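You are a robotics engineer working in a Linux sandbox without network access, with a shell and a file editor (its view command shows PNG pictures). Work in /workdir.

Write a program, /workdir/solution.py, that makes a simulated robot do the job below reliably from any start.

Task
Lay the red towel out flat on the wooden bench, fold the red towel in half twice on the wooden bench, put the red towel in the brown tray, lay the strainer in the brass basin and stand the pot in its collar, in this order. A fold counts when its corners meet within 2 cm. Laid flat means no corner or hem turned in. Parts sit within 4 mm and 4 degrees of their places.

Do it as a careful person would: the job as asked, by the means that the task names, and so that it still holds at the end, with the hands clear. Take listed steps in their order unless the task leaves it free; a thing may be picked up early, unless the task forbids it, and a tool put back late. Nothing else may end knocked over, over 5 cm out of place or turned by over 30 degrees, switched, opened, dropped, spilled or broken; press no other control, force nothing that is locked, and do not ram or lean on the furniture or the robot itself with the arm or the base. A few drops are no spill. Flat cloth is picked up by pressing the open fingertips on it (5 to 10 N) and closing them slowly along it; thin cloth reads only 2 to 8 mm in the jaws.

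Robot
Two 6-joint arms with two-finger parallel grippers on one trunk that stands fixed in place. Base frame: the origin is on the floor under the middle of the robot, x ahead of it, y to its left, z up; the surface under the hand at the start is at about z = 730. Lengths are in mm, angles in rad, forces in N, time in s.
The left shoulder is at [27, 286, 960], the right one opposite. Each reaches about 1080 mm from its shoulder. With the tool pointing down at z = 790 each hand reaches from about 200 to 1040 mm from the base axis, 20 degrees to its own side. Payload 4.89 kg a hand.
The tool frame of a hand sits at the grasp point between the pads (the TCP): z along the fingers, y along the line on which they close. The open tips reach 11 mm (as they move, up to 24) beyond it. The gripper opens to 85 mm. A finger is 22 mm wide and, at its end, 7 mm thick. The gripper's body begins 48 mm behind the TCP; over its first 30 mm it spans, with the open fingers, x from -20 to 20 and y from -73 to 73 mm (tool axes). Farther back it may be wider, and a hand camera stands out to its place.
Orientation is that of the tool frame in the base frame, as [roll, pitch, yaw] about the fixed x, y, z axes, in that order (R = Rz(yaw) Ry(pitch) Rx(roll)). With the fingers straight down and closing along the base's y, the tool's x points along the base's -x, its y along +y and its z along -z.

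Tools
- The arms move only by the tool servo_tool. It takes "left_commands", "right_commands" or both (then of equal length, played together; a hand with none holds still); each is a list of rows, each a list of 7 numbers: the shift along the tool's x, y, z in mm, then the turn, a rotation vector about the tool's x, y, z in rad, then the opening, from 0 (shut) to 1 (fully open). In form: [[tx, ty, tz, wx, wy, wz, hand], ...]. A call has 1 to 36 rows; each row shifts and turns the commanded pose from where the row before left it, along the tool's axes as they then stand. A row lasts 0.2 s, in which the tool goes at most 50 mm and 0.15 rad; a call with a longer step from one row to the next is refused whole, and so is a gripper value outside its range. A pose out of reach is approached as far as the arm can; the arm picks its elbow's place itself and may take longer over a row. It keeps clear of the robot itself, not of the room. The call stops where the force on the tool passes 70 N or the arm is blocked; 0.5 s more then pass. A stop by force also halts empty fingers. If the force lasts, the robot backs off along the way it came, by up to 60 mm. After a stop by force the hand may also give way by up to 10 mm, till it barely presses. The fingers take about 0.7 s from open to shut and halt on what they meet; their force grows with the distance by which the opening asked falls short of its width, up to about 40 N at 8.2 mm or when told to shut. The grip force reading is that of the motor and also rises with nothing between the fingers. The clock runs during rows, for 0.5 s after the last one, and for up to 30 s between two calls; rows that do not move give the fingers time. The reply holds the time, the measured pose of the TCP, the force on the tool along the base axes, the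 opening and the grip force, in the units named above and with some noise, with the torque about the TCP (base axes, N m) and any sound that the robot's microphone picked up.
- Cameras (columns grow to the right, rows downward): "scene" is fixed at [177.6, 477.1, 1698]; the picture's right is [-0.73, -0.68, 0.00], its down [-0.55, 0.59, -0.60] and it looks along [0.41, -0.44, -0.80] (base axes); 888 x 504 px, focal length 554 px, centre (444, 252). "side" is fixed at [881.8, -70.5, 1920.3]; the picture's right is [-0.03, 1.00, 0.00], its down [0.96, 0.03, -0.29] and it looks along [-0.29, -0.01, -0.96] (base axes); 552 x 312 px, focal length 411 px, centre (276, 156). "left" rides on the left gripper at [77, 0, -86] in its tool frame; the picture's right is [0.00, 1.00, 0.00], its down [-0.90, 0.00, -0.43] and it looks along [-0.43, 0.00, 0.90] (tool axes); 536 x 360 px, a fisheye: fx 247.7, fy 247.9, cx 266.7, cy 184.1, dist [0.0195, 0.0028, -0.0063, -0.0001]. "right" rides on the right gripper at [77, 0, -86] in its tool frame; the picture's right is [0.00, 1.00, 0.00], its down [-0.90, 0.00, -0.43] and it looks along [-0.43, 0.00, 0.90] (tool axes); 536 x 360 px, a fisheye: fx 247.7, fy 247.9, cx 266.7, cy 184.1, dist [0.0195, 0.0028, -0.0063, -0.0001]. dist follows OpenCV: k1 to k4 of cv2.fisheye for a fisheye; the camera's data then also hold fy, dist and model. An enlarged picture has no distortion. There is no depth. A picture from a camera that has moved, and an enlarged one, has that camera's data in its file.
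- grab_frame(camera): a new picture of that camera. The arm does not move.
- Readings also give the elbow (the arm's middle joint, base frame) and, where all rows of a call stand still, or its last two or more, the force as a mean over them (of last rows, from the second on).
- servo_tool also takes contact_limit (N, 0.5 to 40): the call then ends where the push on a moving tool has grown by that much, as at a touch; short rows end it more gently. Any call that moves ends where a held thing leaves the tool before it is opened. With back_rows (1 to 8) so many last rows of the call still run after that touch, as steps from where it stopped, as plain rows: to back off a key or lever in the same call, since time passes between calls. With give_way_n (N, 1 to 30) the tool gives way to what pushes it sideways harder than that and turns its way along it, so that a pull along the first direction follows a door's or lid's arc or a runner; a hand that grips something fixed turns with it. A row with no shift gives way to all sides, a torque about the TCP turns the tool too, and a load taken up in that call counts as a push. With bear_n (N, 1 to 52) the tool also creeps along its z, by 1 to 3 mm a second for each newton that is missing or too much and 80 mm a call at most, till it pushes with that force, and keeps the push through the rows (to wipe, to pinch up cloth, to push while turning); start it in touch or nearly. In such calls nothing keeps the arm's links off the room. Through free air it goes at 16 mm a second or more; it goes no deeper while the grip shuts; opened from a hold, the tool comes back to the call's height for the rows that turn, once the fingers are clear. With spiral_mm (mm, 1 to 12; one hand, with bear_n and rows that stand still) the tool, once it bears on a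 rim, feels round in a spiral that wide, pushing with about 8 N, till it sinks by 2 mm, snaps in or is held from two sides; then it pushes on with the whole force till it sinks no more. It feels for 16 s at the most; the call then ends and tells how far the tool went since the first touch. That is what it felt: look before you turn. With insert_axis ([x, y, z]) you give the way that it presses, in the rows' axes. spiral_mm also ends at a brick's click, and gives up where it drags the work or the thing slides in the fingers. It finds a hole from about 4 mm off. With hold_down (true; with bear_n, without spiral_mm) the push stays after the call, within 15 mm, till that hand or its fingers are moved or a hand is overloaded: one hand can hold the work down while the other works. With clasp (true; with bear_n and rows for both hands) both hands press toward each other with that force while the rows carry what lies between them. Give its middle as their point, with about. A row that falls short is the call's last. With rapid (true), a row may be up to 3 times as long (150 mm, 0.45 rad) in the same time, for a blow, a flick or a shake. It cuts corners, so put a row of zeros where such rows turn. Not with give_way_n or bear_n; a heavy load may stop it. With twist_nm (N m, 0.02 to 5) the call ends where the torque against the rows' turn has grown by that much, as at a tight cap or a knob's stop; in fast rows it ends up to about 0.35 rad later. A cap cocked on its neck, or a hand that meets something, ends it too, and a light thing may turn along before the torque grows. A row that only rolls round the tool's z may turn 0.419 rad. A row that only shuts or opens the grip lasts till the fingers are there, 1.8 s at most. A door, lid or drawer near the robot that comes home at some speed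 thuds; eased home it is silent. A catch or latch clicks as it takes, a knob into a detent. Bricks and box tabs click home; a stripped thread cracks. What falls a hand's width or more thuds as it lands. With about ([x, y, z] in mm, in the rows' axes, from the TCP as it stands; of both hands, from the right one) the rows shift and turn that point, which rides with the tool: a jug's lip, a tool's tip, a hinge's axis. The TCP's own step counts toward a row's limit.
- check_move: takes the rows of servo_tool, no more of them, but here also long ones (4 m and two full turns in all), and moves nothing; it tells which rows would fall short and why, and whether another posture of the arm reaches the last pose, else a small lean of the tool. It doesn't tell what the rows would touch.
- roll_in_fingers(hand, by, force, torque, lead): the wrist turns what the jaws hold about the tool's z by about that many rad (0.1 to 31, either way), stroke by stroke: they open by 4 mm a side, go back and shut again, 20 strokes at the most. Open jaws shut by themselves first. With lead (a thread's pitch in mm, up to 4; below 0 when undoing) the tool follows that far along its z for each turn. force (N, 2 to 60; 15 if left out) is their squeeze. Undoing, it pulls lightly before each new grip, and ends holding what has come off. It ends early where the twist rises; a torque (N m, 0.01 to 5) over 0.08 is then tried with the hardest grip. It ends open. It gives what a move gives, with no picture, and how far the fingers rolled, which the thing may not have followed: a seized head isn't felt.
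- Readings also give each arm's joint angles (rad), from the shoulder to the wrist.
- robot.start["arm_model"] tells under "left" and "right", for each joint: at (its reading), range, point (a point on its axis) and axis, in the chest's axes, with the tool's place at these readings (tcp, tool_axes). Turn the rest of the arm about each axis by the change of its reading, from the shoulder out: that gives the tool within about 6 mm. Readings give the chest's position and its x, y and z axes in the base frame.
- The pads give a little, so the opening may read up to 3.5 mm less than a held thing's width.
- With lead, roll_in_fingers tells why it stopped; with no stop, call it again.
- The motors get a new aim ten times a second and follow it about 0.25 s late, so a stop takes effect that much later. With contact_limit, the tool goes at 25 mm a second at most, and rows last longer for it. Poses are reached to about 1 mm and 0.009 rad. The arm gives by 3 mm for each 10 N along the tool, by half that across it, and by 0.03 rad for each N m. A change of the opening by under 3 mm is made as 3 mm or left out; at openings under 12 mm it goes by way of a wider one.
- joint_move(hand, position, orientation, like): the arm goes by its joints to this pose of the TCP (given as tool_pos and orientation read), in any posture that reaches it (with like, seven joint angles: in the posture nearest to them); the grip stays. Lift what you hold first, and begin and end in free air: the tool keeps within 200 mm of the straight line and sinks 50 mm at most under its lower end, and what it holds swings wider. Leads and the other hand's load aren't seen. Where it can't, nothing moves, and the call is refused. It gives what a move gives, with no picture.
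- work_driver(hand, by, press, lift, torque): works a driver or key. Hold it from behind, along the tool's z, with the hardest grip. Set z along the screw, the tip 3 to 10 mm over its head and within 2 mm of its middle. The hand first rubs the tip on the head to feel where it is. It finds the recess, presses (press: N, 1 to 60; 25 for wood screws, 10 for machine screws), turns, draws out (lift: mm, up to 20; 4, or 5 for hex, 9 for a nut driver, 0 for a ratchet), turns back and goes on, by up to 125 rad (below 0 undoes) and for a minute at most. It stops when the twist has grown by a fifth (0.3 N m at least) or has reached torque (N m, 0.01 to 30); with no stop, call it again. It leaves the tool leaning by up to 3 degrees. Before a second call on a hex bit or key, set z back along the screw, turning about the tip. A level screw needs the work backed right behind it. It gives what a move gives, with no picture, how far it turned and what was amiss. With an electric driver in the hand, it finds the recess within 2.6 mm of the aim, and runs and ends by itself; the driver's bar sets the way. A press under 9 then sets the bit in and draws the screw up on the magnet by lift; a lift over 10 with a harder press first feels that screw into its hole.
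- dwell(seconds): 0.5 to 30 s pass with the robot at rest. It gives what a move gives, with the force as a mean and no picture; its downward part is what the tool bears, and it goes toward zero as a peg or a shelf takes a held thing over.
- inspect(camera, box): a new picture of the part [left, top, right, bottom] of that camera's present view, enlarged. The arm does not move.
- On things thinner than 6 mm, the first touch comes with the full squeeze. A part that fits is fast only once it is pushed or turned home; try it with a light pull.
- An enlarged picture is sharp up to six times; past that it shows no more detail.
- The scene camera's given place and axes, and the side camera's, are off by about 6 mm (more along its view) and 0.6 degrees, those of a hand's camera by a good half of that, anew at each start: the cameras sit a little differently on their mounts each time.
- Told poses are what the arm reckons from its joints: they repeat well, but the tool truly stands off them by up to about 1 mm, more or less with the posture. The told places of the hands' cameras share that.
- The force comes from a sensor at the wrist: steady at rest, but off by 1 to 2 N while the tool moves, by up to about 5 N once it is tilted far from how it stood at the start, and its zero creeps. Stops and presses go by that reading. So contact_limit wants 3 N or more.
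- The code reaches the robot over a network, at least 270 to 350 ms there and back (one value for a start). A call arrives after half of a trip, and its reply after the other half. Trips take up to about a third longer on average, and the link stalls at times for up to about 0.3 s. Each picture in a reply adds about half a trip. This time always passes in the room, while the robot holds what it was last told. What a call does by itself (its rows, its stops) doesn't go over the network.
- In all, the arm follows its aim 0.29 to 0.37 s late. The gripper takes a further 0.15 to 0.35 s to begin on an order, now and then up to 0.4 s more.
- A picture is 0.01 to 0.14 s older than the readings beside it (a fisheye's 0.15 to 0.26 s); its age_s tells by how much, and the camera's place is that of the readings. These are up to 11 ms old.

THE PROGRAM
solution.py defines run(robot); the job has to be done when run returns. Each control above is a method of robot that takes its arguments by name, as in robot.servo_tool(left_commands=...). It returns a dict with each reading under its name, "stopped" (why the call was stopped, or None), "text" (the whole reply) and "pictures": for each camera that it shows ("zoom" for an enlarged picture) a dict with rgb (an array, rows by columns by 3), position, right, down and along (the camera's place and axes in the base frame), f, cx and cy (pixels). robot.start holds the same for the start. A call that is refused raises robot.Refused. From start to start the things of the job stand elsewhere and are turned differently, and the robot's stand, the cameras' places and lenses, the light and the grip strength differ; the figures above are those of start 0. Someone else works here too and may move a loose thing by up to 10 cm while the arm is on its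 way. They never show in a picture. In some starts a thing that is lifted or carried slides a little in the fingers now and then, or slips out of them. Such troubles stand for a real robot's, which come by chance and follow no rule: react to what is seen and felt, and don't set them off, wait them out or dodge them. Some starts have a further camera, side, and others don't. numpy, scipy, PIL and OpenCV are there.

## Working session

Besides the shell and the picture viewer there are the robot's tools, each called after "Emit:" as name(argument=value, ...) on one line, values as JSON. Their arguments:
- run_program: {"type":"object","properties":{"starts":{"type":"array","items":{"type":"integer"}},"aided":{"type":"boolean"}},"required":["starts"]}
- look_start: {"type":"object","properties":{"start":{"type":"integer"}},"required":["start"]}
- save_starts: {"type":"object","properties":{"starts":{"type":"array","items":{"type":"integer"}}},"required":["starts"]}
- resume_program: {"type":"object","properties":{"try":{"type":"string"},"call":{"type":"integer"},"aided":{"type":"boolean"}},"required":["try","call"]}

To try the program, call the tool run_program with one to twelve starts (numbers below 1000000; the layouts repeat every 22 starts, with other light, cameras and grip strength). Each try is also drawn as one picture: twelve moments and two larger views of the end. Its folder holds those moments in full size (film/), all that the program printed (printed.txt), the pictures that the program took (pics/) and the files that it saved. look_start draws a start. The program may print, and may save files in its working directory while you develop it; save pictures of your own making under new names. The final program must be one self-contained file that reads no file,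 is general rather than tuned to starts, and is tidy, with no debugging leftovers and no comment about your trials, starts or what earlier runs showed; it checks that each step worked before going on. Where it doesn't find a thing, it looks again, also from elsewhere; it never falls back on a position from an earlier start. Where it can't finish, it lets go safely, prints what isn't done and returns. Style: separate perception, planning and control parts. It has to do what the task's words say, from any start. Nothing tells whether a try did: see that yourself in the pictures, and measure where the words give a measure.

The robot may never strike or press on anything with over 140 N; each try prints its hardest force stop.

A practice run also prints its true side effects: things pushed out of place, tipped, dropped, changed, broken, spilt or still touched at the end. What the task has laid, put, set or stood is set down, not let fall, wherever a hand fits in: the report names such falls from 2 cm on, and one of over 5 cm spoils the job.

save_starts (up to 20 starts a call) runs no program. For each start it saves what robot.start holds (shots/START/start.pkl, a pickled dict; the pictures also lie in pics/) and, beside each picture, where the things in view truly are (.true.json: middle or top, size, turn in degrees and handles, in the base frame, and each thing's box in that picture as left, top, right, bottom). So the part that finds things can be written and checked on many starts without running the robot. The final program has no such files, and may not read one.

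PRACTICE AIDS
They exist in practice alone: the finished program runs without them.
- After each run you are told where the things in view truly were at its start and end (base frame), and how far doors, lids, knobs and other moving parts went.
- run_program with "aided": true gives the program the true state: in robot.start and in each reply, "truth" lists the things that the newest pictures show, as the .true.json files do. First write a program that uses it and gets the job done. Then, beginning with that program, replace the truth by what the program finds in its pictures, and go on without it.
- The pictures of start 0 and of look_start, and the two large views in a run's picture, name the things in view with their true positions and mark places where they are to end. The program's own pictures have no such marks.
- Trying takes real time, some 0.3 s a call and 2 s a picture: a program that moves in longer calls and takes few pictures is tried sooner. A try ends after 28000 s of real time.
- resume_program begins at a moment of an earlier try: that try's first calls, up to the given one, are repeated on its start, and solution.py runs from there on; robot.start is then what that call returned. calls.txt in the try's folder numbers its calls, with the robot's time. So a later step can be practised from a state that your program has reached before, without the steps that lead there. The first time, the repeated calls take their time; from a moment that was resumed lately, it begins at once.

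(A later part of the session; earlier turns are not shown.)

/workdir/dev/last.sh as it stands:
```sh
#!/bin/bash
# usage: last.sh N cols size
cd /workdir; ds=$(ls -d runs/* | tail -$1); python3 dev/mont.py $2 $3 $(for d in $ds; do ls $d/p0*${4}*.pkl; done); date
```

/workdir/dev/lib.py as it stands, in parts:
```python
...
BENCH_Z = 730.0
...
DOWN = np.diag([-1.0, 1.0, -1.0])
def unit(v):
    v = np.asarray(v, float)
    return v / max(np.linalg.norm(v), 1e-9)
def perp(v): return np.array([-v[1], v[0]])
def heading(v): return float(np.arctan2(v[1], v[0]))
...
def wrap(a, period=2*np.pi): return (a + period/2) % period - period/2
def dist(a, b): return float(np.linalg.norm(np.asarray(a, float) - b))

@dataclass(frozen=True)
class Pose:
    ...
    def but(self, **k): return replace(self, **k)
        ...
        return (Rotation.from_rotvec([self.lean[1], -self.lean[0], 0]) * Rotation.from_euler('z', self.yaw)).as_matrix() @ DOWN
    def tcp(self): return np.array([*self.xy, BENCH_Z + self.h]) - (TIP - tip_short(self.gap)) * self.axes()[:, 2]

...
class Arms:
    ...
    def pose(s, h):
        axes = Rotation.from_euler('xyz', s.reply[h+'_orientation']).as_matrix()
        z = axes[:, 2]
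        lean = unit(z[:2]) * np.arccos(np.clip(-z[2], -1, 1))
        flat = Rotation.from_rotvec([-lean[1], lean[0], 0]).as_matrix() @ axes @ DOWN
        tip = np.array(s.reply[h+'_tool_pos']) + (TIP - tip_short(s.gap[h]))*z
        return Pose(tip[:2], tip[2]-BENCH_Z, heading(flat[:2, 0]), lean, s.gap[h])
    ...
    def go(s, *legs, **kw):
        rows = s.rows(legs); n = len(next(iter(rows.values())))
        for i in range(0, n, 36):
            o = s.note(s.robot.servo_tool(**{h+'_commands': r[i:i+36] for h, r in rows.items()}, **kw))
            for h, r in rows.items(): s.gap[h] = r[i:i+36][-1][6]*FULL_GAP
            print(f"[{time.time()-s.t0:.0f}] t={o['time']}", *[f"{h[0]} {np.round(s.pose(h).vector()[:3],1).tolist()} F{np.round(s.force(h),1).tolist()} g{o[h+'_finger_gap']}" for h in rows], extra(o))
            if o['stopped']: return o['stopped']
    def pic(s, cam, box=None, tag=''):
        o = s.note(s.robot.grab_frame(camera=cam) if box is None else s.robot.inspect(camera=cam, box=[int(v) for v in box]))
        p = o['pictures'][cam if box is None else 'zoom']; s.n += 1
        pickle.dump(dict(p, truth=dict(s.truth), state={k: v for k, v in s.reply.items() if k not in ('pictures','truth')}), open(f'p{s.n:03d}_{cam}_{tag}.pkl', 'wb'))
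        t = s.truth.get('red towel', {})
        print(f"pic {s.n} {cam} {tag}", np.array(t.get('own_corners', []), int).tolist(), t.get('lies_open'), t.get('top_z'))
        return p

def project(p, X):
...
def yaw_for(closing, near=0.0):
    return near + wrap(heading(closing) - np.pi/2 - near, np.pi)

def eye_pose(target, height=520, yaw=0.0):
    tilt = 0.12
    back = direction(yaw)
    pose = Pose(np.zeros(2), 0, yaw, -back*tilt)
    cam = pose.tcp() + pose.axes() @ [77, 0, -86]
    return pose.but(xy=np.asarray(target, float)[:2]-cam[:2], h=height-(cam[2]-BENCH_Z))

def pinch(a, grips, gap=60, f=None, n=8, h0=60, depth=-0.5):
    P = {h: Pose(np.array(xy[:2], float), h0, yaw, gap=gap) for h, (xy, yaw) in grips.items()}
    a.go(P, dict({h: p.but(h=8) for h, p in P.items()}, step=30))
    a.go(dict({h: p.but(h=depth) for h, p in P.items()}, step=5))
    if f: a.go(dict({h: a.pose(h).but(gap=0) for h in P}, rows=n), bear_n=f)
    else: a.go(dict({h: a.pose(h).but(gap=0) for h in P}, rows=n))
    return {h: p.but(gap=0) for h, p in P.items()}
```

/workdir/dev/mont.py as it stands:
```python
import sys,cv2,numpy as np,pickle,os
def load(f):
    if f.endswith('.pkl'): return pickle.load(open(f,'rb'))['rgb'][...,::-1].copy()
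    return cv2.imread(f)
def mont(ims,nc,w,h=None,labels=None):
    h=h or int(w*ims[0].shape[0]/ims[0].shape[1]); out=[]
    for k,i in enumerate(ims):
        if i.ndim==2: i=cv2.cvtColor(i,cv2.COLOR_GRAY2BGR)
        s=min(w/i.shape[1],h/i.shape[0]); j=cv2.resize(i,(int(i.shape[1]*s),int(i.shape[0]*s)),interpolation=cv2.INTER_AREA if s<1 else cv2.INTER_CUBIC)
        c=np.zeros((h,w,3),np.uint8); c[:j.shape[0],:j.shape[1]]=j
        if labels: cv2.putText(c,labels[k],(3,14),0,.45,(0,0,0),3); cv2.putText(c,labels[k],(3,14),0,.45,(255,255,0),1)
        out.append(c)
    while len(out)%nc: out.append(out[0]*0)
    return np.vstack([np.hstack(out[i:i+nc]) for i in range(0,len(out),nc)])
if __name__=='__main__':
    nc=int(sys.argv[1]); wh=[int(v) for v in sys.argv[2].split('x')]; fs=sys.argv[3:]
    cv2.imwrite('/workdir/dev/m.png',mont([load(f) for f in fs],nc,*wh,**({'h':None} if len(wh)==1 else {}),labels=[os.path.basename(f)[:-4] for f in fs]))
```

Emit:
resume_program(try="005_start1", call=24, aided=true)

```text
start 1: the program ran to its end; ended at 119 s after 17 calls; force stops 0; side effects: none; picture: runs/007_start1/film.png
truly, at the start (base frame, mm): red towel middle [614.0, 176.0, 750.0], its own corners [[720.0, 119.0, 731.0], [576.0, 183.0, 731.0], [566.0, 117.0, 733.0], [693.0, 232.0, 731.0]], 21% lying open; wooden bench top [728.0, -270.0, 730.0], turned 90.0 degrees; towel tray top [455.0, -458.0, 735.0], turned -96.0 degrees; brass basin middle [698.0, -500.0, 755.0], turned -78.0 degrees; brass strainer middle [824.0, -709.0, 744.0], turned -58.0 degrees; brass water pot middle [838.0, -556.0, 783.0], turned -78.0 degrees; brown tray middle [455.0, -458.0, 741.0], turned -96.0 degrees
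truly, at the end (base frame, mm): red towel middle [550.0, -7.0, 734.0], its own corners [[423.0, 199.0, 734.0], [424.0, -144.0, 768.0], [645.0, -146.0, 740.0], [670.0, 137.0, 731.0]], 79% lying open; wooden bench top [728.0, -270.0, 730.0], turned 90.0 degrees; towel tray top [455.0, -458.0, 735.0], turned -96.0 degrees; brass basin middle [698.0, -500.0, 755.0], turned -78.0 degrees; brass strainer middle [824.0, -709.0, 744.0], turned -58.0 degrees; brass water pot middle [838.0, -556.0, 783.0], turned -78.0 degrees
pic 1 right s [[755, 120, 732], [437, -94, 736], [415, 163, 737], [541, 175, 731]] 0.57 772.0
[5] t=93.8 l [749.3, 119.3, 8.3] F[0.5, -0.8, 0.4] g60.5 r [440.6, -90.4, 8.4] F[0.3, -0.5, 0.7] g60.7 
[8] t=95.1 l [750.7, 119.6, 1.5] F[-0.4, -1.4, 3.8] g60.5 r [440.2, -89.8, 1.9] F[0.6, -0.5, 5.1] g60.7 
[19] t=98.5 l [750.3, 119.1, 1.6] F[-1.6, -1.4, 4.6] g1.6 r [440.4, -89.2, 1.2] F[1.2, 1.7, 4.6] g1.6 
[23] t=99.9 l [749.8, 120.5, 77.7] F[-0.4, -0.5, -0.6] g1.6 r [439.0, -90.8, 78.3] F[0.5, 0.5, -0.5] g1.6 
pic 2 left in [[750, 122, 810], [438, -90, 837], [414, 158, 739], [562, 172, 731]] 0.61 837.0
pic 3 right in [[750, 122, 810], [438, -90, 837], [414, 158, 739], [562, 172, 731]] 0.61 837.0
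[40] t=104.1 l [738.3, 154.1, 359.8] F[0.3, -0.3, -0.6] g1.6 r [738.7, -133.4, 359.7] F[-0.3, 0.7, -0.2] g1.6 
[48] t=106.8 l [738.6, 195.9, 360.6] F[0.2, -0.7, -0.3] g1.6 r [738.0, -174.4, 359.8] F[0.5, 0.3, 0.0] g1.6 
span 370.32481438625183
pic 4 left held [[738, 196, 1092], [737, -175, 1119], [663, -137, 842], [707, 168, 813]] 0.18 1119.0
pic 5 right held [[738, 196, 1092], [737, -175, 1119], [665, -141, 840], [710, 168, 812]] 0.17 1119.0
[68] t=112.5 l [421.3, 186.9, 6.3] F[0.5, 0.0, -0.1] g1.6 r [422.5, -169.1, 5.7] F[0.4, 0.5, 0.4] g1.6 
pic 6 left down [[421, 187, 738], [421, -169, 765], [643, -145, 741], [670, 137, 731]] 0.79 765.0
pic 7 right down [[421, 187, 738], [422, -169, 765], [643, -145, 741], [670, 137, 731]] 0.79 765.0
[78] t=115.5 l [423.6, 219.0, 79.3] F[0.4, -0.2, -0.6] g70.4 r [423.4, -198.8, 80.2] F[0.7, -0.2, -0.3] g69.9 
[81] t=118.4 l [508.0, 389.7, 300.8] F[-0.1, -0.8, -1.0] g85.1 r [622.0, 10.0, 394.2] F[0.2, -0.4, 0.2] g85.1 
pic 8 right flat [[423, 199, 734], [424, -144, 768], [645, -146, 740], [670, 137, 731]] 0.79 768.0
```

```bash
/workdir/dev/last.sh 1 4 480x480
```

```text
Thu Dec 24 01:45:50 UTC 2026
```

View /workdir/dev/m.png

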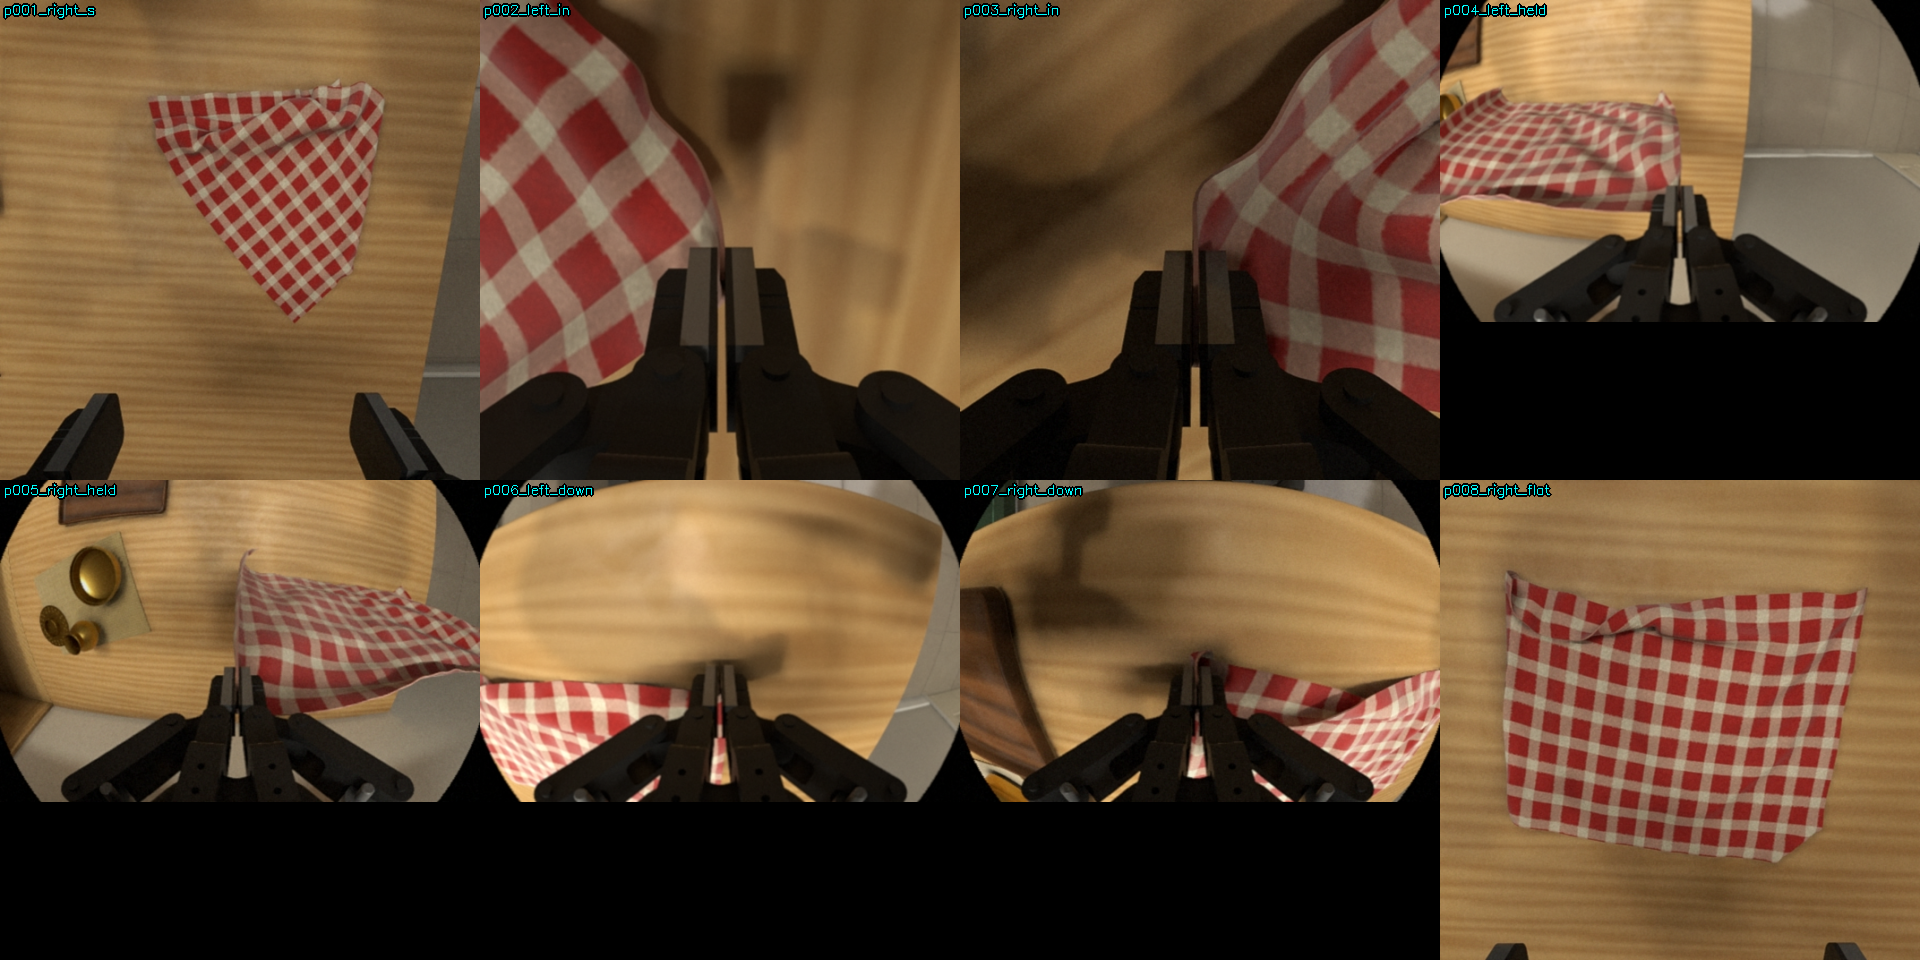

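```bash
cd /workdir && cat > dev/vis.py <<'E'

TOWEL = (400.0, 300.0)

class Plan:
    """A picture redrawn as a map of a level plane: rows along x, columns along y."""
    def __init__(s, picture, low, high, res=1.0, z=BENCH_Z + 2):
        s.low, s.res = np.array(low, float), res
        gx, gy = np.meshgrid(np.arange(low[0], high[0], res), np.arange(low[1], high[1], res), indexing='ij')
        uv = project(picture, np.stack([gx, gy, np.full_like(gx, z)], -1)).astype(np.float32)
        rows, cols = picture['rgb'].shape[:2]
        s.seen = (uv[..., 0] > 0) & (uv[..., 0] < cols-1) & (uv[..., 1] > 0) & (uv[..., 1] < rows-1)
        s.rgb = cv2.remap(picture['rgb'], uv[..., 0], uv[..., 1], cv2.INTER_LINEAR, borderMode=cv2.BORDER_REPLICATE)
        log = np.log(cv2.GaussianBlur(s.rgb.astype(np.float32), (0, 0), 1.0) + 4)
        s.light, s.red, s.yellow = log[..., 1], log[..., 0]-log[..., 1], log[..., 1]-log[..., 2]
    def place(s, cell): return s.low + np.asarray(cell, float)*s.res
    def cell(s, xy): return (np.asarray(xy, float)-s.low)/s.res
    def sample(s, layer, xy):
        c = s.cell(xy)
        return ndimage.map_coordinates(layer, [c[..., 0], c[..., 1]], order=1, mode='nearest')

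def disc(r):
    r = int(round(r)); return cv2.getStructuringElement(cv2.MORPH_ELLIPSE, (2*r+1, 2*r+1))
def morph(mask, op, r): return cv2.morphologyEx(mask.astype(np.uint8), op, disc(r)) > 0

def towel_mask(plan):
    wood = plan.seen & (plan.yellow > np.percentile(plan.yellow[plan.seen], 75) - 0.1)
    wood_y, wood_r, wood_l = (np.median(l[wood]) for l in (plan.yellow, plan.red, plan.light))
    checks = morph(plan.seen & (plan.red > wood_r + 0.42) & (plan.yellow < wood_y - 0.17), cv2.MORPH_OPEN, 2/plan.res)
    if checks.sum()*plan.res**2 < 1000: return None
    body = morph(checks, cv2.MORPH_CLOSE, 12/plan.res)
    pale = np.median(plan.yellow[body & ~checks])
    mask = (plan.yellow < wood_y + 0.6*(pale - wood_y)) & (plan.light + plan.red > wood_l + wood_r - 1.2) & plan.seen
    mask = (mask & morph(checks, cv2.MORPH_DILATE, 24/plan.res)) | checks
    mask = morph(morph(mask, cv2.MORPH_OPEN, 1/plan.res), cv2.MORPH_CLOSE, 2/plan.res)
    labels, n = ndimage.label(morph(ndimage.binary_fill_holes(mask), cv2.MORPH_OPEN, 2/plan.res))
    return labels == 1 + np.argmax(ndimage.sum(checks, labels, range(1, n+1)))

@dataclass
class Tip:
    xy: np.ndarray
    inward: np.ndarray
    angle: float
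    score: float
    feat: tuple = ()

class Towel:
    def __init__(s, plan, mask):
        s.plan, s.mask = plan, mask
        s.area = mask.sum()*plan.res**2
        s.middle = plan.place(np.argwhere(mask).mean(0))
        ring = max(cv2.findContours(mask.astype(np.uint8), cv2.RETR_EXTERNAL, cv2.CHAIN_APPROX_NONE)[0], key=len)[:, 0, ::-1]
        ring = ndimage.gaussian_filter1d(plan.place(ring), 1.5, axis=0, mode='wrap')
        ring = np.vstack([ring, ring[:1]])
        run = np.r_[0, np.cumsum(np.linalg.norm(np.diff(ring, axis=0), axis=1))]
        s.outline = np.stack([np.interp(np.arange(0, run[-1]), run, c) for c in ring.T], 1)
        gx, gy = np.gradient(plan.red)
        g = (gx + 1j*gy) * morph(mask, cv2.MORPH_ERODE, 3/plan.res)
        s.edges = np.abs(g)**2
        s.weave = s.edges * np.exp(4j*np.angle(g))
        s.tips = s.find_tips()
    def find_tips(s):
        o = s.outline; n = len(o)
        def turn(k):
            a, b = o - np.roll(o, k, 0), np.roll(o, -k, 0) - o
            return np.arctan2(a[:, 0]*b[:, 1]-a[:, 1]*b[:, 0], (a*b).sum(1))
        bend = (turn(12) + turn(28))/2
        tips = []
        for i in np.flatnonzero((bend == ndimage.maximum_filter1d(bend, 41, mode='wrap')) & (bend > 0.5)):
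            sides = []; hem = []; bow = []
            for sign in (-1, 1):
                pts = o[(i + sign*np.arange(5, 40)) % n]
                way = unit(pts[-8:].mean(0) - pts[:8].mean(0)); sides.append(way)
                band = pts[:, None] + sign*perp(way)*np.arange(4, 18)[:, None]
                w = s.plan.sample(s.weave, band).sum() / (s.plan.sample(s.edges, band).sum() + 1e-9)
                hem.append((w*np.exp(-4j*heading(way))).real); bow.append(np.std((pts-pts.mean(0)) @ perp(way)))
            angle = np.arccos(np.clip(sides[0] @ sides[1], -1, 1))
            score = np.mean(hem)*np.exp(-((angle-np.pi/2)/0.45)**2)
            tips.append(Tip(o[i], unit(sides[0]+sides[1]), angle, score, (*hem, *bow)))
        return tips

def find_towel(picture, low, high, res=1.0):
    plan = Plan(picture, low, high, res)
    mask = towel_mask(plan)
    return None if mask is None else Towel(plan, mask)
E
cat > dev/show.py <<'E'
import sys,glob,os
exec(open('/workdir/dev/lib.py').read()); exec(open('/workdir/dev/vis.py').read())
sys.path.insert(0,'/workdir/dev')
from mont import mont
def draw(f, half=260):
    p=pickle.load(open(f,'rb')); T=p['truth']; bx,by,_=T['wooden bench']['top']
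    t=find_towel(p,(bx-405,by-100),(bx+250,by+605))
    im=t.plan.rgb[...,::-1].copy(); px=lambda q: tuple(int(round(v)) for v in t.plan.cell(q[:2])[::-1])
    cv2.polylines(im,[np.round(t.plan.cell(t.outline)[:,::-1]).astype(np.int32)],True,(255,255,0),1)
    for k in T['red towel']['own_corners']: cv2.circle(im,px(k),7,(255,0,0),2)
    for k in t.tips:
        cv2.circle(im,px(k.xy),3,(0,255,0),-1); cv2.putText(im,f'{k.score*10:.0f}',px(k.xy-k.inward*22+[6,-6]),0,.7,(0,0,0),2)
    c=px((t.outline.min(0)+t.outline.max(0))/2)
    return cv2.getRectSubPix(im,(2*half,2*half),c), f"{f.split('/')[-2][4:]} {os.path.basename(f)[1:4]} a{t.area/1200:.0f} o{T['red towel']['lies_open']} z{T['red towel']['top_z']-730:.0f}"
if __name__=='__main__':
    r=[draw(f) for f in sys.argv[3:]]
    cv2.imwrite('/workdir/dev/m.png',mont([x[0] for x in r],int(sys.argv[1]),int(sys.argv[2]),labels=[x[1] for x in r]))
E
python3 dev/show.py 5 390 runs/005*/p00[246]*.pkl runs/007*/p008*
```

```text
(no output)
```

View /workdir/dev/m.png

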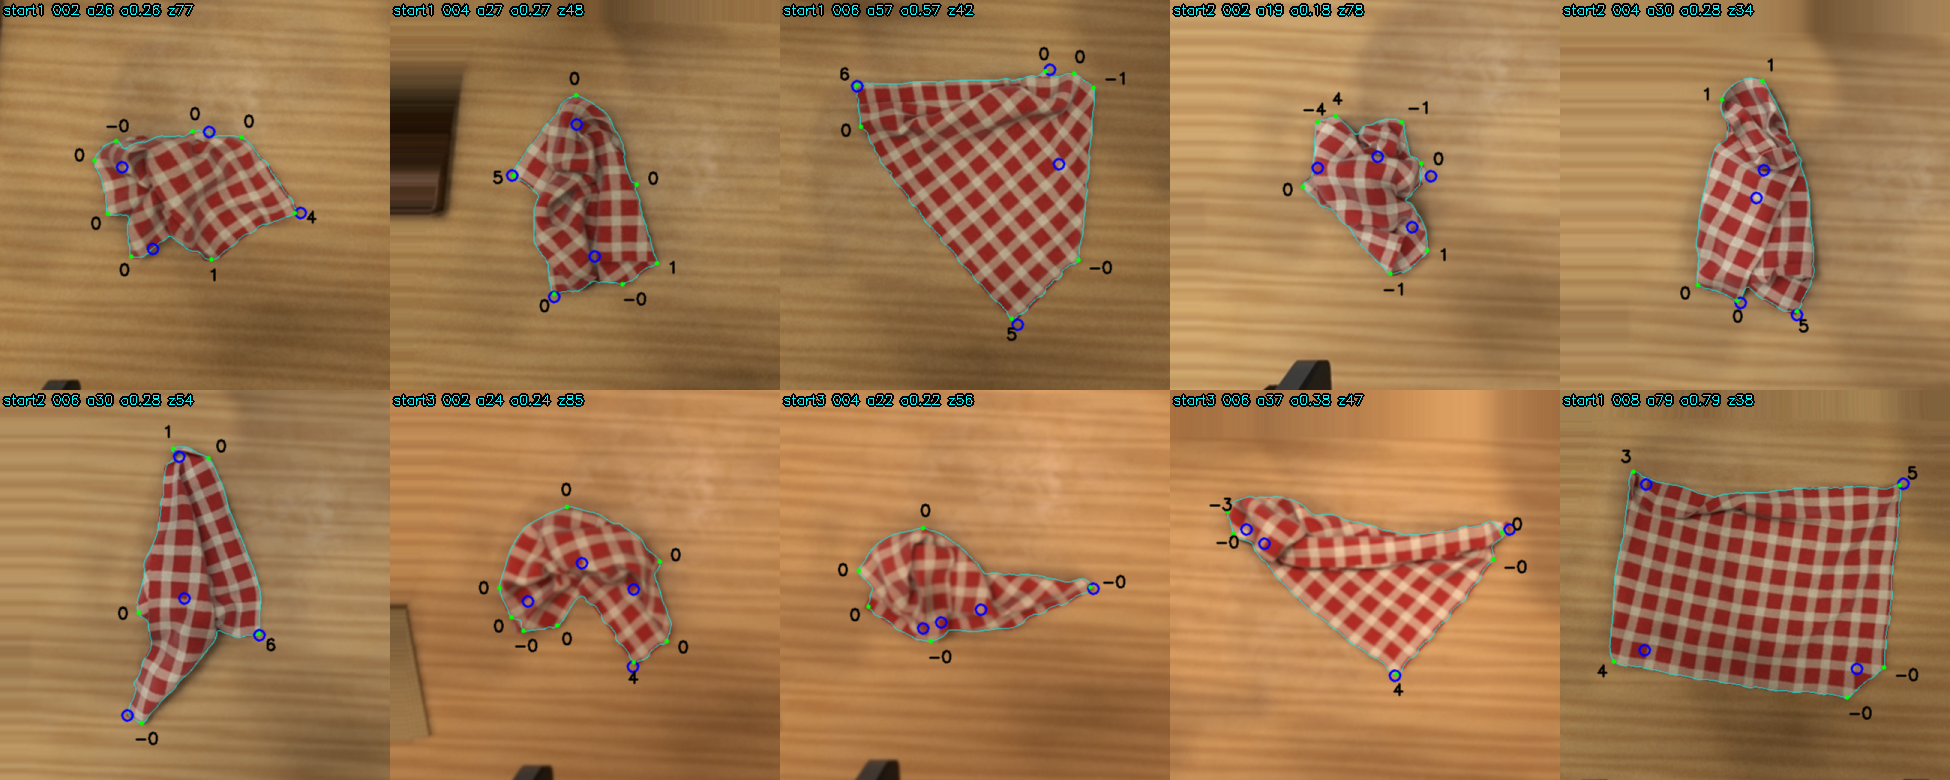

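```bash
cd /workdir && cat > dev/e6.py <<'E'
def zoom(a, hand, xy, r, tag):
    p = a.pose(hand); R = a.robot.start['pictures'] and None
E
cat > dev/e6.py <<'E'
def run(robot):
    a = Arms(robot); T = a.truth
    a.pic('right', [157, 20, 377, 210], 's')
    bx, by, _ = T['wooden bench']['top']; W = np.array([bx-170, by+280.])
    park = {'left': Pose(np.array([W[0]-50, W[1]+380]), 300), 'right': Pose(np.array([W[0]-50, W[1]-380]), 300)}
    corners = lambda: np.array(T['red towel']['own_corners'])
    def look(tag, hand='left', c=W):
        other = 'left' if hand == 'right' else 'right'
        a.go({other: park[other], hand: eye_pose(c, 500)})
        a.pic(hand, [157, 10, 377, 210], tag)
    def two(kl, kr, ul, ur, L, hang, yl, yr):
        P = pinch(a, {'left': (kl+ul*3, yaw_for(ul)), 'right': (kr+ur*3, yaw_for(ur))}, depth=-1.5)
        def both(x, h, w, lean=0, gap=0, **k): return dict({'left': Pose(W+[x, w/2], h, yl, (lean, -.6), gap), 'right': Pose(W+[x, -w/2], h, yr, (lean, .6), gap)}, **k)
        a.go({h: p.but(h=80) for h, p in P.items()}, both(hang/2+90, hang+50, L-110))
        a.go(both(hang/2+90, hang+50, L-10, step=4), contact_limit=3)
        w = dist(a.pose('left').xy, a.pose('right').xy); print('span', w); w -= 6
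        a.pic('left', None, 'held'); a.pic('right', None, 'held'); a.pic('side', [200, 100, 450, 312], 'held')
        a.go(both(hang/2+90, hang-10, w, step=30), both(-hang/2+120, 50, w, .7, step=30))
        a.pic('side', [200, 100, 450, 312], 'mid')
        a.go(both(-hang/2-10, 20, w, .8, step=20))
        a.pic('side', [200, 100, 450, 312], 'down')
        a.go(both(-hang/2-10, 20, w, .8, gap=20, rows=2), both(-hang/2-50, 50, w+80, .8, gap=20))
    K = corners()[:, :2]
    two(np.array([672, 150.]), np.array([658, -180.]), unit([-1, -1.]), unit([-1, 1]), 400, 300, -np.pi/2, np.pi/2)
    look('flat')
    K = corners()[:, :2]
    far = K[np.argsort(-K[:, 0])[:2]]; far = far[np.argsort(-far[:, 1])]
    two(far[0], far[1], unit([-1, -1.]), unit([-1, 1]), 400, 300, -np.pi/2, np.pi/2)
    look('flat')
    a.pic('left', [157, 10, 277, 120], 'q'); a.pic('left', [257, 100, 377, 210], 'q')
E
cat dev/lib.py dev/e6.py > solution.py
```

```text
(no output)
```

```bash
cd /workdir && python3 - <<'E'
s=open('dev/lib.py').read()
s=s.replace('''    def tcp(self):''','''    def tipped(self, lean):
        """The same pose with the fingers swung further toward the level vector lean."""
        axes = Rotation.from_rotvec([lean[1], -lean[0], 0]).as_matrix() @ self.axes()
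        yaw, lean = yaw_and_lean(axes)
        return self.but(yaw=self.yaw + wrap(yaw - self.yaw), lean=lean)
    def tcp(self):''')
s=s.replace('''@dataclass(frozen=True)''','''def yaw_and_lean(axes):
    z = axes[:, 2]
    lean = unit(z[:2]) * np.arccos(np.clip(-z[2], -1, 1))
    upright = Rotation.from_rotvec([-lean[1], lean[0], 0]).as_matrix() @ axes @ DOWN
    return heading(upright[:2, 0]), lean

@dataclass(frozen=True)''')
open('dev/lib.py','w').write(s)
s=open('dev/e6.py').read()
s=s.replace("Pose(W+[x, w/2], h, yl, (lean, -.6), gap)","Pose(W+[x, w/2], h, yl, (0, -.7), gap).tipped((lean, 0))").replace("Pose(W+[x, -w/2], h, yr, (lean, .6), gap)","Pose(W+[x, -w/2], h, yr, (0, .7), gap).tipped((lean, 0))")
open('dev/e6.py','w').write(s)
E
cat dev/lib.py dev/e6.py > solution.py
```

```text
(no output)
```

Emit:
resume_program(try="007_start1", call=41, aided=true)

```text
start 1: the program ran to its end; ended at 190 s after 33 calls; force stops 0; side effects: none; picture: runs/008_start1/film.png
truly, at the start (base frame, mm): red towel middle [614.0, 176.0, 750.0], its own corners [[720.0, 119.0, 731.0], [576.0, 183.0, 731.0], [566.0, 117.0, 733.0], [693.0, 232.0, 731.0]], 21% lying open; wooden bench top [728.0, -270.0, 730.0], turned 90.0 degrees; towel tray top [455.0, -458.0, 735.0], turned -96.0 degrees; brass basin middle [698.0, -500.0, 755.0], turned -78.0 degrees; brass strainer middle [824.0, -709.0, 744.0], turned -58.0 degrees; brass water pot middle [838.0, -556.0, 783.0], turned -78.0 degrees; brown tray middle [455.0, -458.0, 741.0], turned -96.0 degrees
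truly, at the end (base frame, mm): red towel middle [601.0, 1.0, 732.0], its own corners [[458.0, 211.0, 731.0], [450.0, -199.0, 731.0], [725.0, -153.0, 731.0], [706.0, 157.0, 732.0]], 95% lying open; wooden bench top [728.0, -270.0, 730.0], turned 90.0 degrees; towel tray top [455.0, -458.0, 735.0], turned -96.0 degrees; brass basin middle [698.0, -500.0, 755.0], turned -78.0 degrees; brass strainer middle [824.0, -709.0, 744.0], turned -58.0 degrees; brass water pot middle [838.0, -556.0, 783.0], turned -78.0 degrees; brown tray middle [455.0, -458.0, 741.0], turned -96.0 degrees; reed mat middle [763.0, -572.0, 732.0], turned -78.0 degrees
 arm would meet the robot's body; short by 33.0 mm and 0.017 rad)
[90] t=151.7 l [621.8, 8.5, 394.8] F[-0.1, 0.2, -0.3] g85.1 r [508.3, -369.5, 300.1] F[-0.1, 0.6, -0.4] g85.1 
pic 7 left flat [[683, 230, 734], [719, -175, 737], [450, -128, 732], [446, 135, 733]] 0.9 754.0
[96] t=156.1 l [680.9, 227.1, 6.5] F[0.2, -0.5, -0.6] g59.1 r [715.4, -173.3, 6.7] F[0.3, -0.5, -0.1] g60.5 
[99] t=157.4 l [680.8, 227.2, 1.4] F[0.3, -0.4, 5.8] g59.6 r [716.9, -172.2, 1.1] F[-0.4, -0.5, 4.6] g60.7 
[119] t=166.3 l [681.1, 225.7, 1.8] F[-0.6, -5.9, 6.2] g1.6 r [716.7, -170.0, 1.3] F[-1.7, 5.9, 6.7] g2.1 
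[131] t=170.0 l [797.3, 156.1, 347.1] F[-0.3, -1.1, 2.0] g1.6 r [798.4, -135.3, 347.5] F[1.3, -0.1, -1.9] g2.1 
[141] t=173.6 l [798.0, 204.3, 349.5] F[-0.8, -2.0, 1.7] g1.6 r [798.5, -184.8, 349.4] F[1.3, -0.3, -1.7] g2.1 
span 389.09656009177337
pic 8 left held [[798, 202, 1088], [798, -196, 1098], [775, -155, 813], [782, 178, 823]] 0.13 1098.0
pic 9 right held [[798, 202, 1088], [798, -196, 1098], [768, -153, 814], [784, 178, 822]] 0.14 1098.0
pic 10 side held [[798, 202, 1088], [798, -196, 1098], [769, -152, 814], [782, 178, 823]] 0.13 1098.0
[159] t=178.9 l [527.4, 200.5, 51.6] F[-0.5, -1.8, 2.5] g1.6 r [526.8, -181.4, 51.2] F[1.3, -0.1, -1.6] g2.1 
pic 11 side mid [[523, 199, 787], [516, -193, 795], [772, -148, 731], [751, 155, 732]] 0.91 795.0
[165] t=180.8 l [477.1, 201.4, 39.1] F[-1.4, -1.2, 2.0] g1.6 r [473.6, -180.7, 38.7] F[0.8, 0.6, -1.4] g2.1 left hand out of reach, approached as far as the arm can: row 3 (row 3: the arm would meet the robot's body; short by 5.0 mm and 0.0 rad)
pic 12 side down [[472, 199, 775], [462, -192, 781], [725, -153, 731], [706, 157, 732]] 0.93 781.0
[170] t=183.0 l [476.9, 201.1, 39.2] F[-1.6, -1.4, 2.3] g9.7 r [473.7, -180.9, 37.9] F[0.6, -0.3, -0.6] g9.7 left hand out of reach, approached as far as the arm can: row 1 (row 1: the arm would meet the robot's body; short by 41.0 mm and 0.035 rad) | right hand out of reach, approached as far as the arm can: row 1 (row 1: the arm would meet the robot's body; short by 39.0 mm and 0.035 rad)
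[176] t=188.1 l [623.3, 10.2, 394.5] F[0.1, -0.7, -0.4] g85.1 r [507.9, -369.4, 300.9] F[0.3, 0.2, 0.0] g85.1 
pic 13 left flat [[458, 211, 731], [450, -199, 731], [725, -153, 731], [706, 157, 732]] 0.95 753.0
pic 14 left q [[458, 211, 731], [450, -199, 731], [725, -153, 731], [706, 157, 732]] 0.95 753.0
pic 15 left q [[458, 211, 731], [450, -199, 731], [725, -153, 731], [706, 157, 732]] 0.95 753.0
```

```bash
/workdir/dev/last.sh 1 4 480x400; tail -3 /workdir/runs/007_start1/calls.txt
```

```text
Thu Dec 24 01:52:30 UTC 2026
39 115.5 s servo_tool
40 118.4 s servo_tool
41 118.7 s inspect
```

View /workdir/dev/m.png

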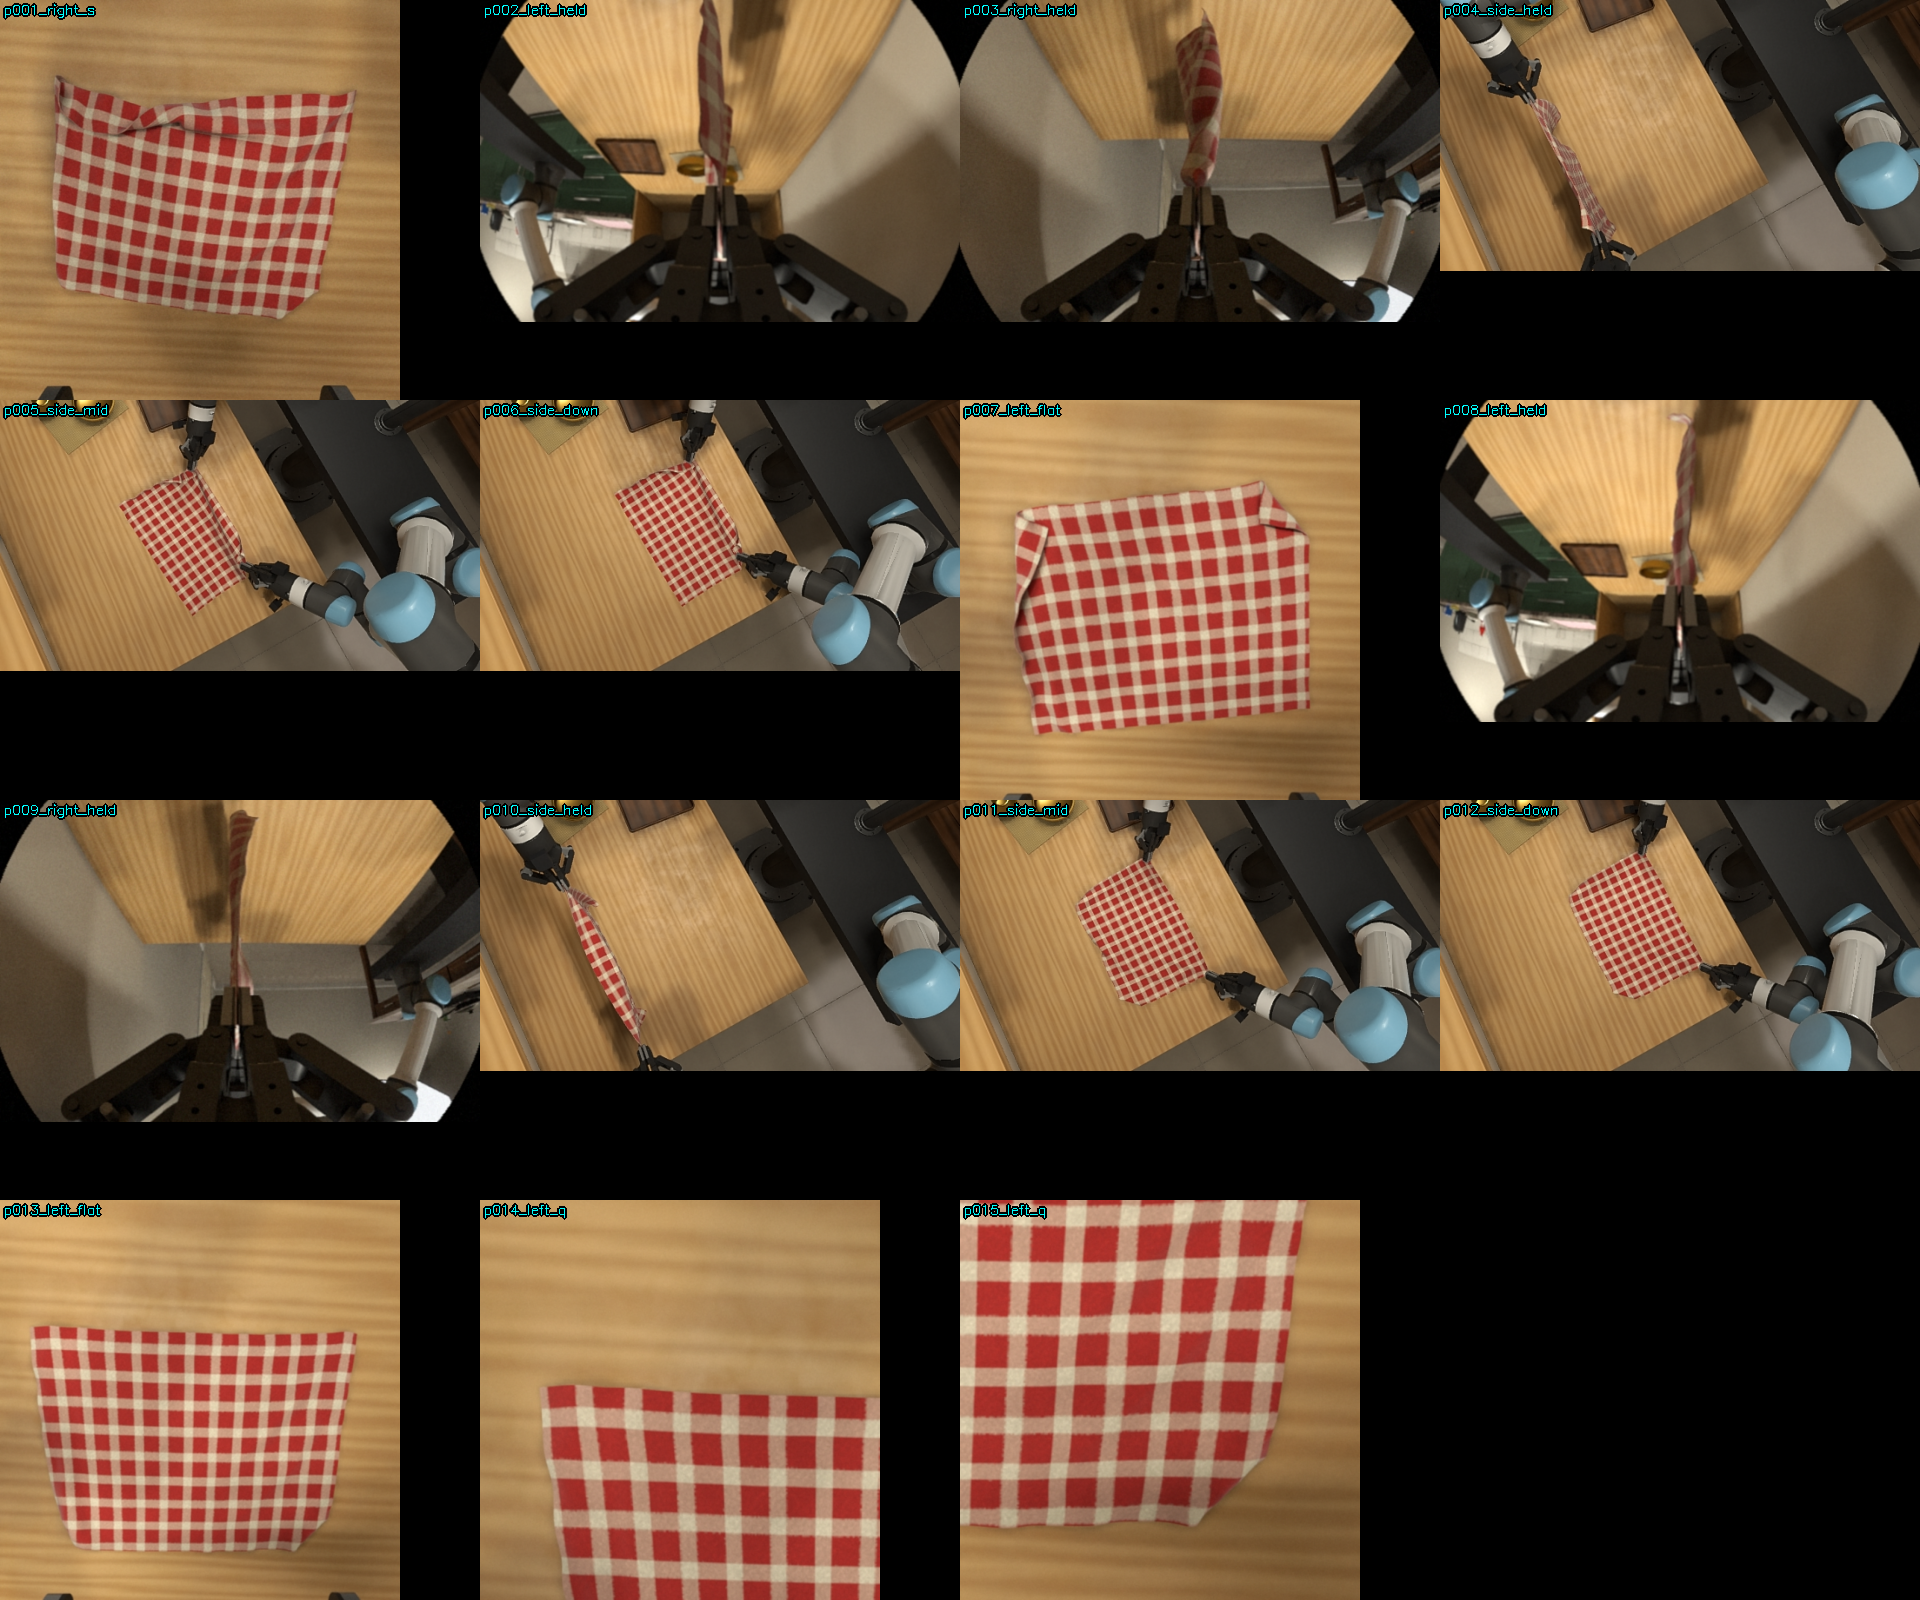

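```bash
cd /workdir && grep -n inspect runs/008_start1/calls.txt | tail -12; cat > dev/e7.py <<'E'
def run(robot):
    a = Arms(robot); T = a.truth
    a.pic('left', [157, 10, 377, 210], 's')
    bx, by, _ = T['wooden bench']['top']; W = np.array([bx-170, by+280.])
    park = {'left': Pose(np.array([W[0]-50, W[1]+380]), 300), 'right': Pose(np.array([W[0]-50, W[1]-380]), 300)}
    corners = lambda: np.array(T['red towel']['own_corners'])
    def look(tag, hand='left', c=W):
        other = 'left' if hand == 'right' else 'right'
        a.go({other: park[other], hand: eye_pose(c, 500)})
        a.pic(hand, [157, 10, 377, 210], tag)
    def sweep(hand, pin, p0, p1, h):
        other = 'left' if hand == 'right' else 'right'
        u = unit(p1-p0); S = Pose(p0, 60, yaw_for(u), gap=0); Q = Pose(pin, 60, yaw_for(u), gap=0)
        a.go({hand: S, other: Q}, {hand: S.but(h=10), other: Q.but(h=10)})
        a.go({hand: S.but(h=h), other: Q.but(h=-2), 'step': 6})
        for f in (.3, .5, .7, 1):
            a.go({hand: a.pose(hand).but(xy=p0+(p1-p0)*f), 'step': 10})
            a.pic(hand, [117, 30, 417, 300], 'sw')
        a.go({hand: S.but(xy=p1, h=70), other: Q.but(h=70)})
    K = corners()[:, :2]
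    u = unit([-.75, .65]); sweep('left', K[3]-u*200, K[3]-u*20, K[3]+u*90, 1.0)
    u = unit([-.25, -1]); sweep('right', K[2]-u*200, K[2]-u*20+[5, 0], K[2]+u*90+[5, 0], 2.0)
    look('flat')
E
cat dev/lib.py dev/e7.py > solution.py
```

```text
41:41 118.7 s inspect
42:42 119.1 s inspect
50:50 138.2 s inspect
52:52 142.5 s inspect
54:54 144.7 s inspect
57:57 152.0 s inspect
65:65 174.8 s inspect
67:67 179.2 s inspect
69:69 181.1 s inspect
72:72 188.4 s inspect
73:73 188.8 s inspect
74:74 189.3 s inspect
```

Emit:
resume_program(try="008_start1", call=57, aided=true)

```text
start 1: the program ran to its end; ended at 184 s after 25 calls; force stops 0; side effects: none; picture: runs/009_start1/film.png
truly, at the start (base frame, mm): red towel middle [614.0, 176.0, 750.0], its own corners [[720.0, 119.0, 731.0], [576.0, 183.0, 731.0], [566.0, 117.0, 733.0], [693.0, 232.0, 731.0]], 21% lying open; wooden bench top [728.0, -270.0, 730.0], turned 90.0 degrees; towel tray top [455.0, -458.0, 735.0], turned -96.0 degrees; brass basin middle [698.0, -500.0, 755.0], turned -78.0 degrees; brass strainer middle [824.0, -709.0, 744.0], turned -58.0 degrees; brass water pot middle [838.0, -556.0, 783.0], turned -78.0 degrees; brown tray middle [455.0, -458.0, 741.0], turned -96.0 degrees
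truly, at the end (base frame, mm): red towel middle [550.0, 12.0, 732.0], its own corners [[659.0, 235.0, 735.0], [718.0, -172.0, 737.0], [431.0, -206.0, 745.0], [392.0, 183.0, 755.0]], 95% lying open; wooden bench top [728.0, -270.0, 730.0], turned 90.0 degrees; towel tray top [455.0, -458.0, 735.0], turned -96.0 degrees; brass basin middle [698.0, -500.0, 755.0], turned -78.0 degrees; brass strainer middle [824.0, -709.0, 744.0], turned -58.0 degrees; brass water pot middle [838.0, -556.0, 783.0], turned -78.0 degrees; brown tray middle [455.0, -458.0, 741.0], turned -96.0 degrees; reed mat middle [763.0, -572.0, 732.0], turned -78.0 degrees
pic 1 left s [[683, 230, 734], [719, -175, 737], [450, -128, 732], [446, 135, 733]] 0.9 754.0
[5] t=156.1 l [460.8, 121.2, 9.4] F[0.5, -0.2, -0.2] g0.0 r [595.0, 3.5, 9.2] F[0.6, -0.3, 0.1] g0.0 
[7] t=157.4 l [460.7, 121.9, 1.8] F[0.2, -0.2, 0.7] g0.0 r [597.3, 4.3, 1.1] F[-0.7, -1.1, 9.0] g0.0 
[12] t=159.2 l [436.2, 143.8, 1.8] F[0.7, -0.9, -0.4] g0.0 
pic 2 left sw [[682, 230, 734], [719, -175, 737], [450, -127, 732], [432, 149, 732]] 0.91 754.0
[19] t=161.1 l [419.8, 157.6, 1.5] F[0.6, -0.9, 0.1] g0.0 
pic 3 left sw [[677, 233, 734], [719, -175, 737], [449, -127, 732], [416, 163, 732]] 0.93 754.0
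[25] t=163.1 l [403.2, 172.6, 1.9] F[0.8, -0.6, 0.3] g0.0 
pic 4 left sw [[673, 235, 734], [719, -175, 737], [448, -126, 732], [399, 178, 732]] 0.94 755.0
[33] t=165.2 l [377.6, 194.8, 2.1] F[1.0, -1.2, 0.4] g0.0 
pic 5 left sw [[659, 235, 735], [718, -171, 740], [443, -120, 732], [372, 202, 731]] 0.92 755.0
[38] t=167.0 l [378.1, 193.9, 68.8] F[0.5, -0.8, -0.4] g0.0 r [597.0, 3.4, 66.3] F[0.5, 1.1, -0.5] g0.0 
[42] t=169.9 l [498.5, 65.5, 10.7] F[0.9, -0.5, 0.1] g0.0 r [460.2, -107.7, 10.2] F[0.7, -0.7, 0.4] g0.0 
[45] t=171.4 l [499.0, 65.9, 1.3] F[-0.4, -1.5, 5.5] g0.0 r [459.6, -108.7, 2.1] F[0.1, 0.6, 0.1] g0.0 
[50] t=173.1 r [451.2, -140.6, 1.8] F[-0.5, 0.5, 0.6] g0.0 
pic 6 right sw [[659, 235, 735], [718, -172, 739], [439, -147, 736], [392, 183, 755]] 0.92 755.0
[55] t=175.1 r [446.6, -161.9, 2.4] F[0.6, 1.0, 0.2] g0.0 
pic 7 right sw [[659, 235, 735], [718, -172, 738], [435, -190, 754], [392, 183, 755]] 0.94 755.0
[61] t=177.1 r [440.7, -183.1, 1.6] F[0.3, 0.1, 0.0] g0.0 
pic 8 right sw [[659, 235, 735], [718, -172, 738], [431, -204, 738], [392, 183, 755]] 0.94 755.0
[68] t=179.2 r [433.0, -215.9, 2.1] F[-0.5, 0.0, -0.1] g0.0 
pic 9 right sw [[659, 235, 735], [718, -172, 737], [430, -210, 731], [392, 183, 755]] 0.95 755.0
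[73] t=180.9 l [497.6, 66.0, 66.7] F[-0.1, -0.1, -0.8] g0.0 r [433.8, -215.5, 69.5] F[-0.6, 0.2, 0.2] g0.0 
[76] t=183.7 l [622.4, 10.8, 395.7] F[0.1, 0.2, -0.1] g85.1 r [508.1, -370.8, 299.7] F[0.4, -0.1, -0.9] g84.9 
pic 10 left flat [[659, 235, 735], [718, -172, 737], [431, -206, 745], [392, 183, 755]] 0.95 755.0
```

```bash
/workdir/dev/last.sh 1 5 380x380
```

```text
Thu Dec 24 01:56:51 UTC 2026
```

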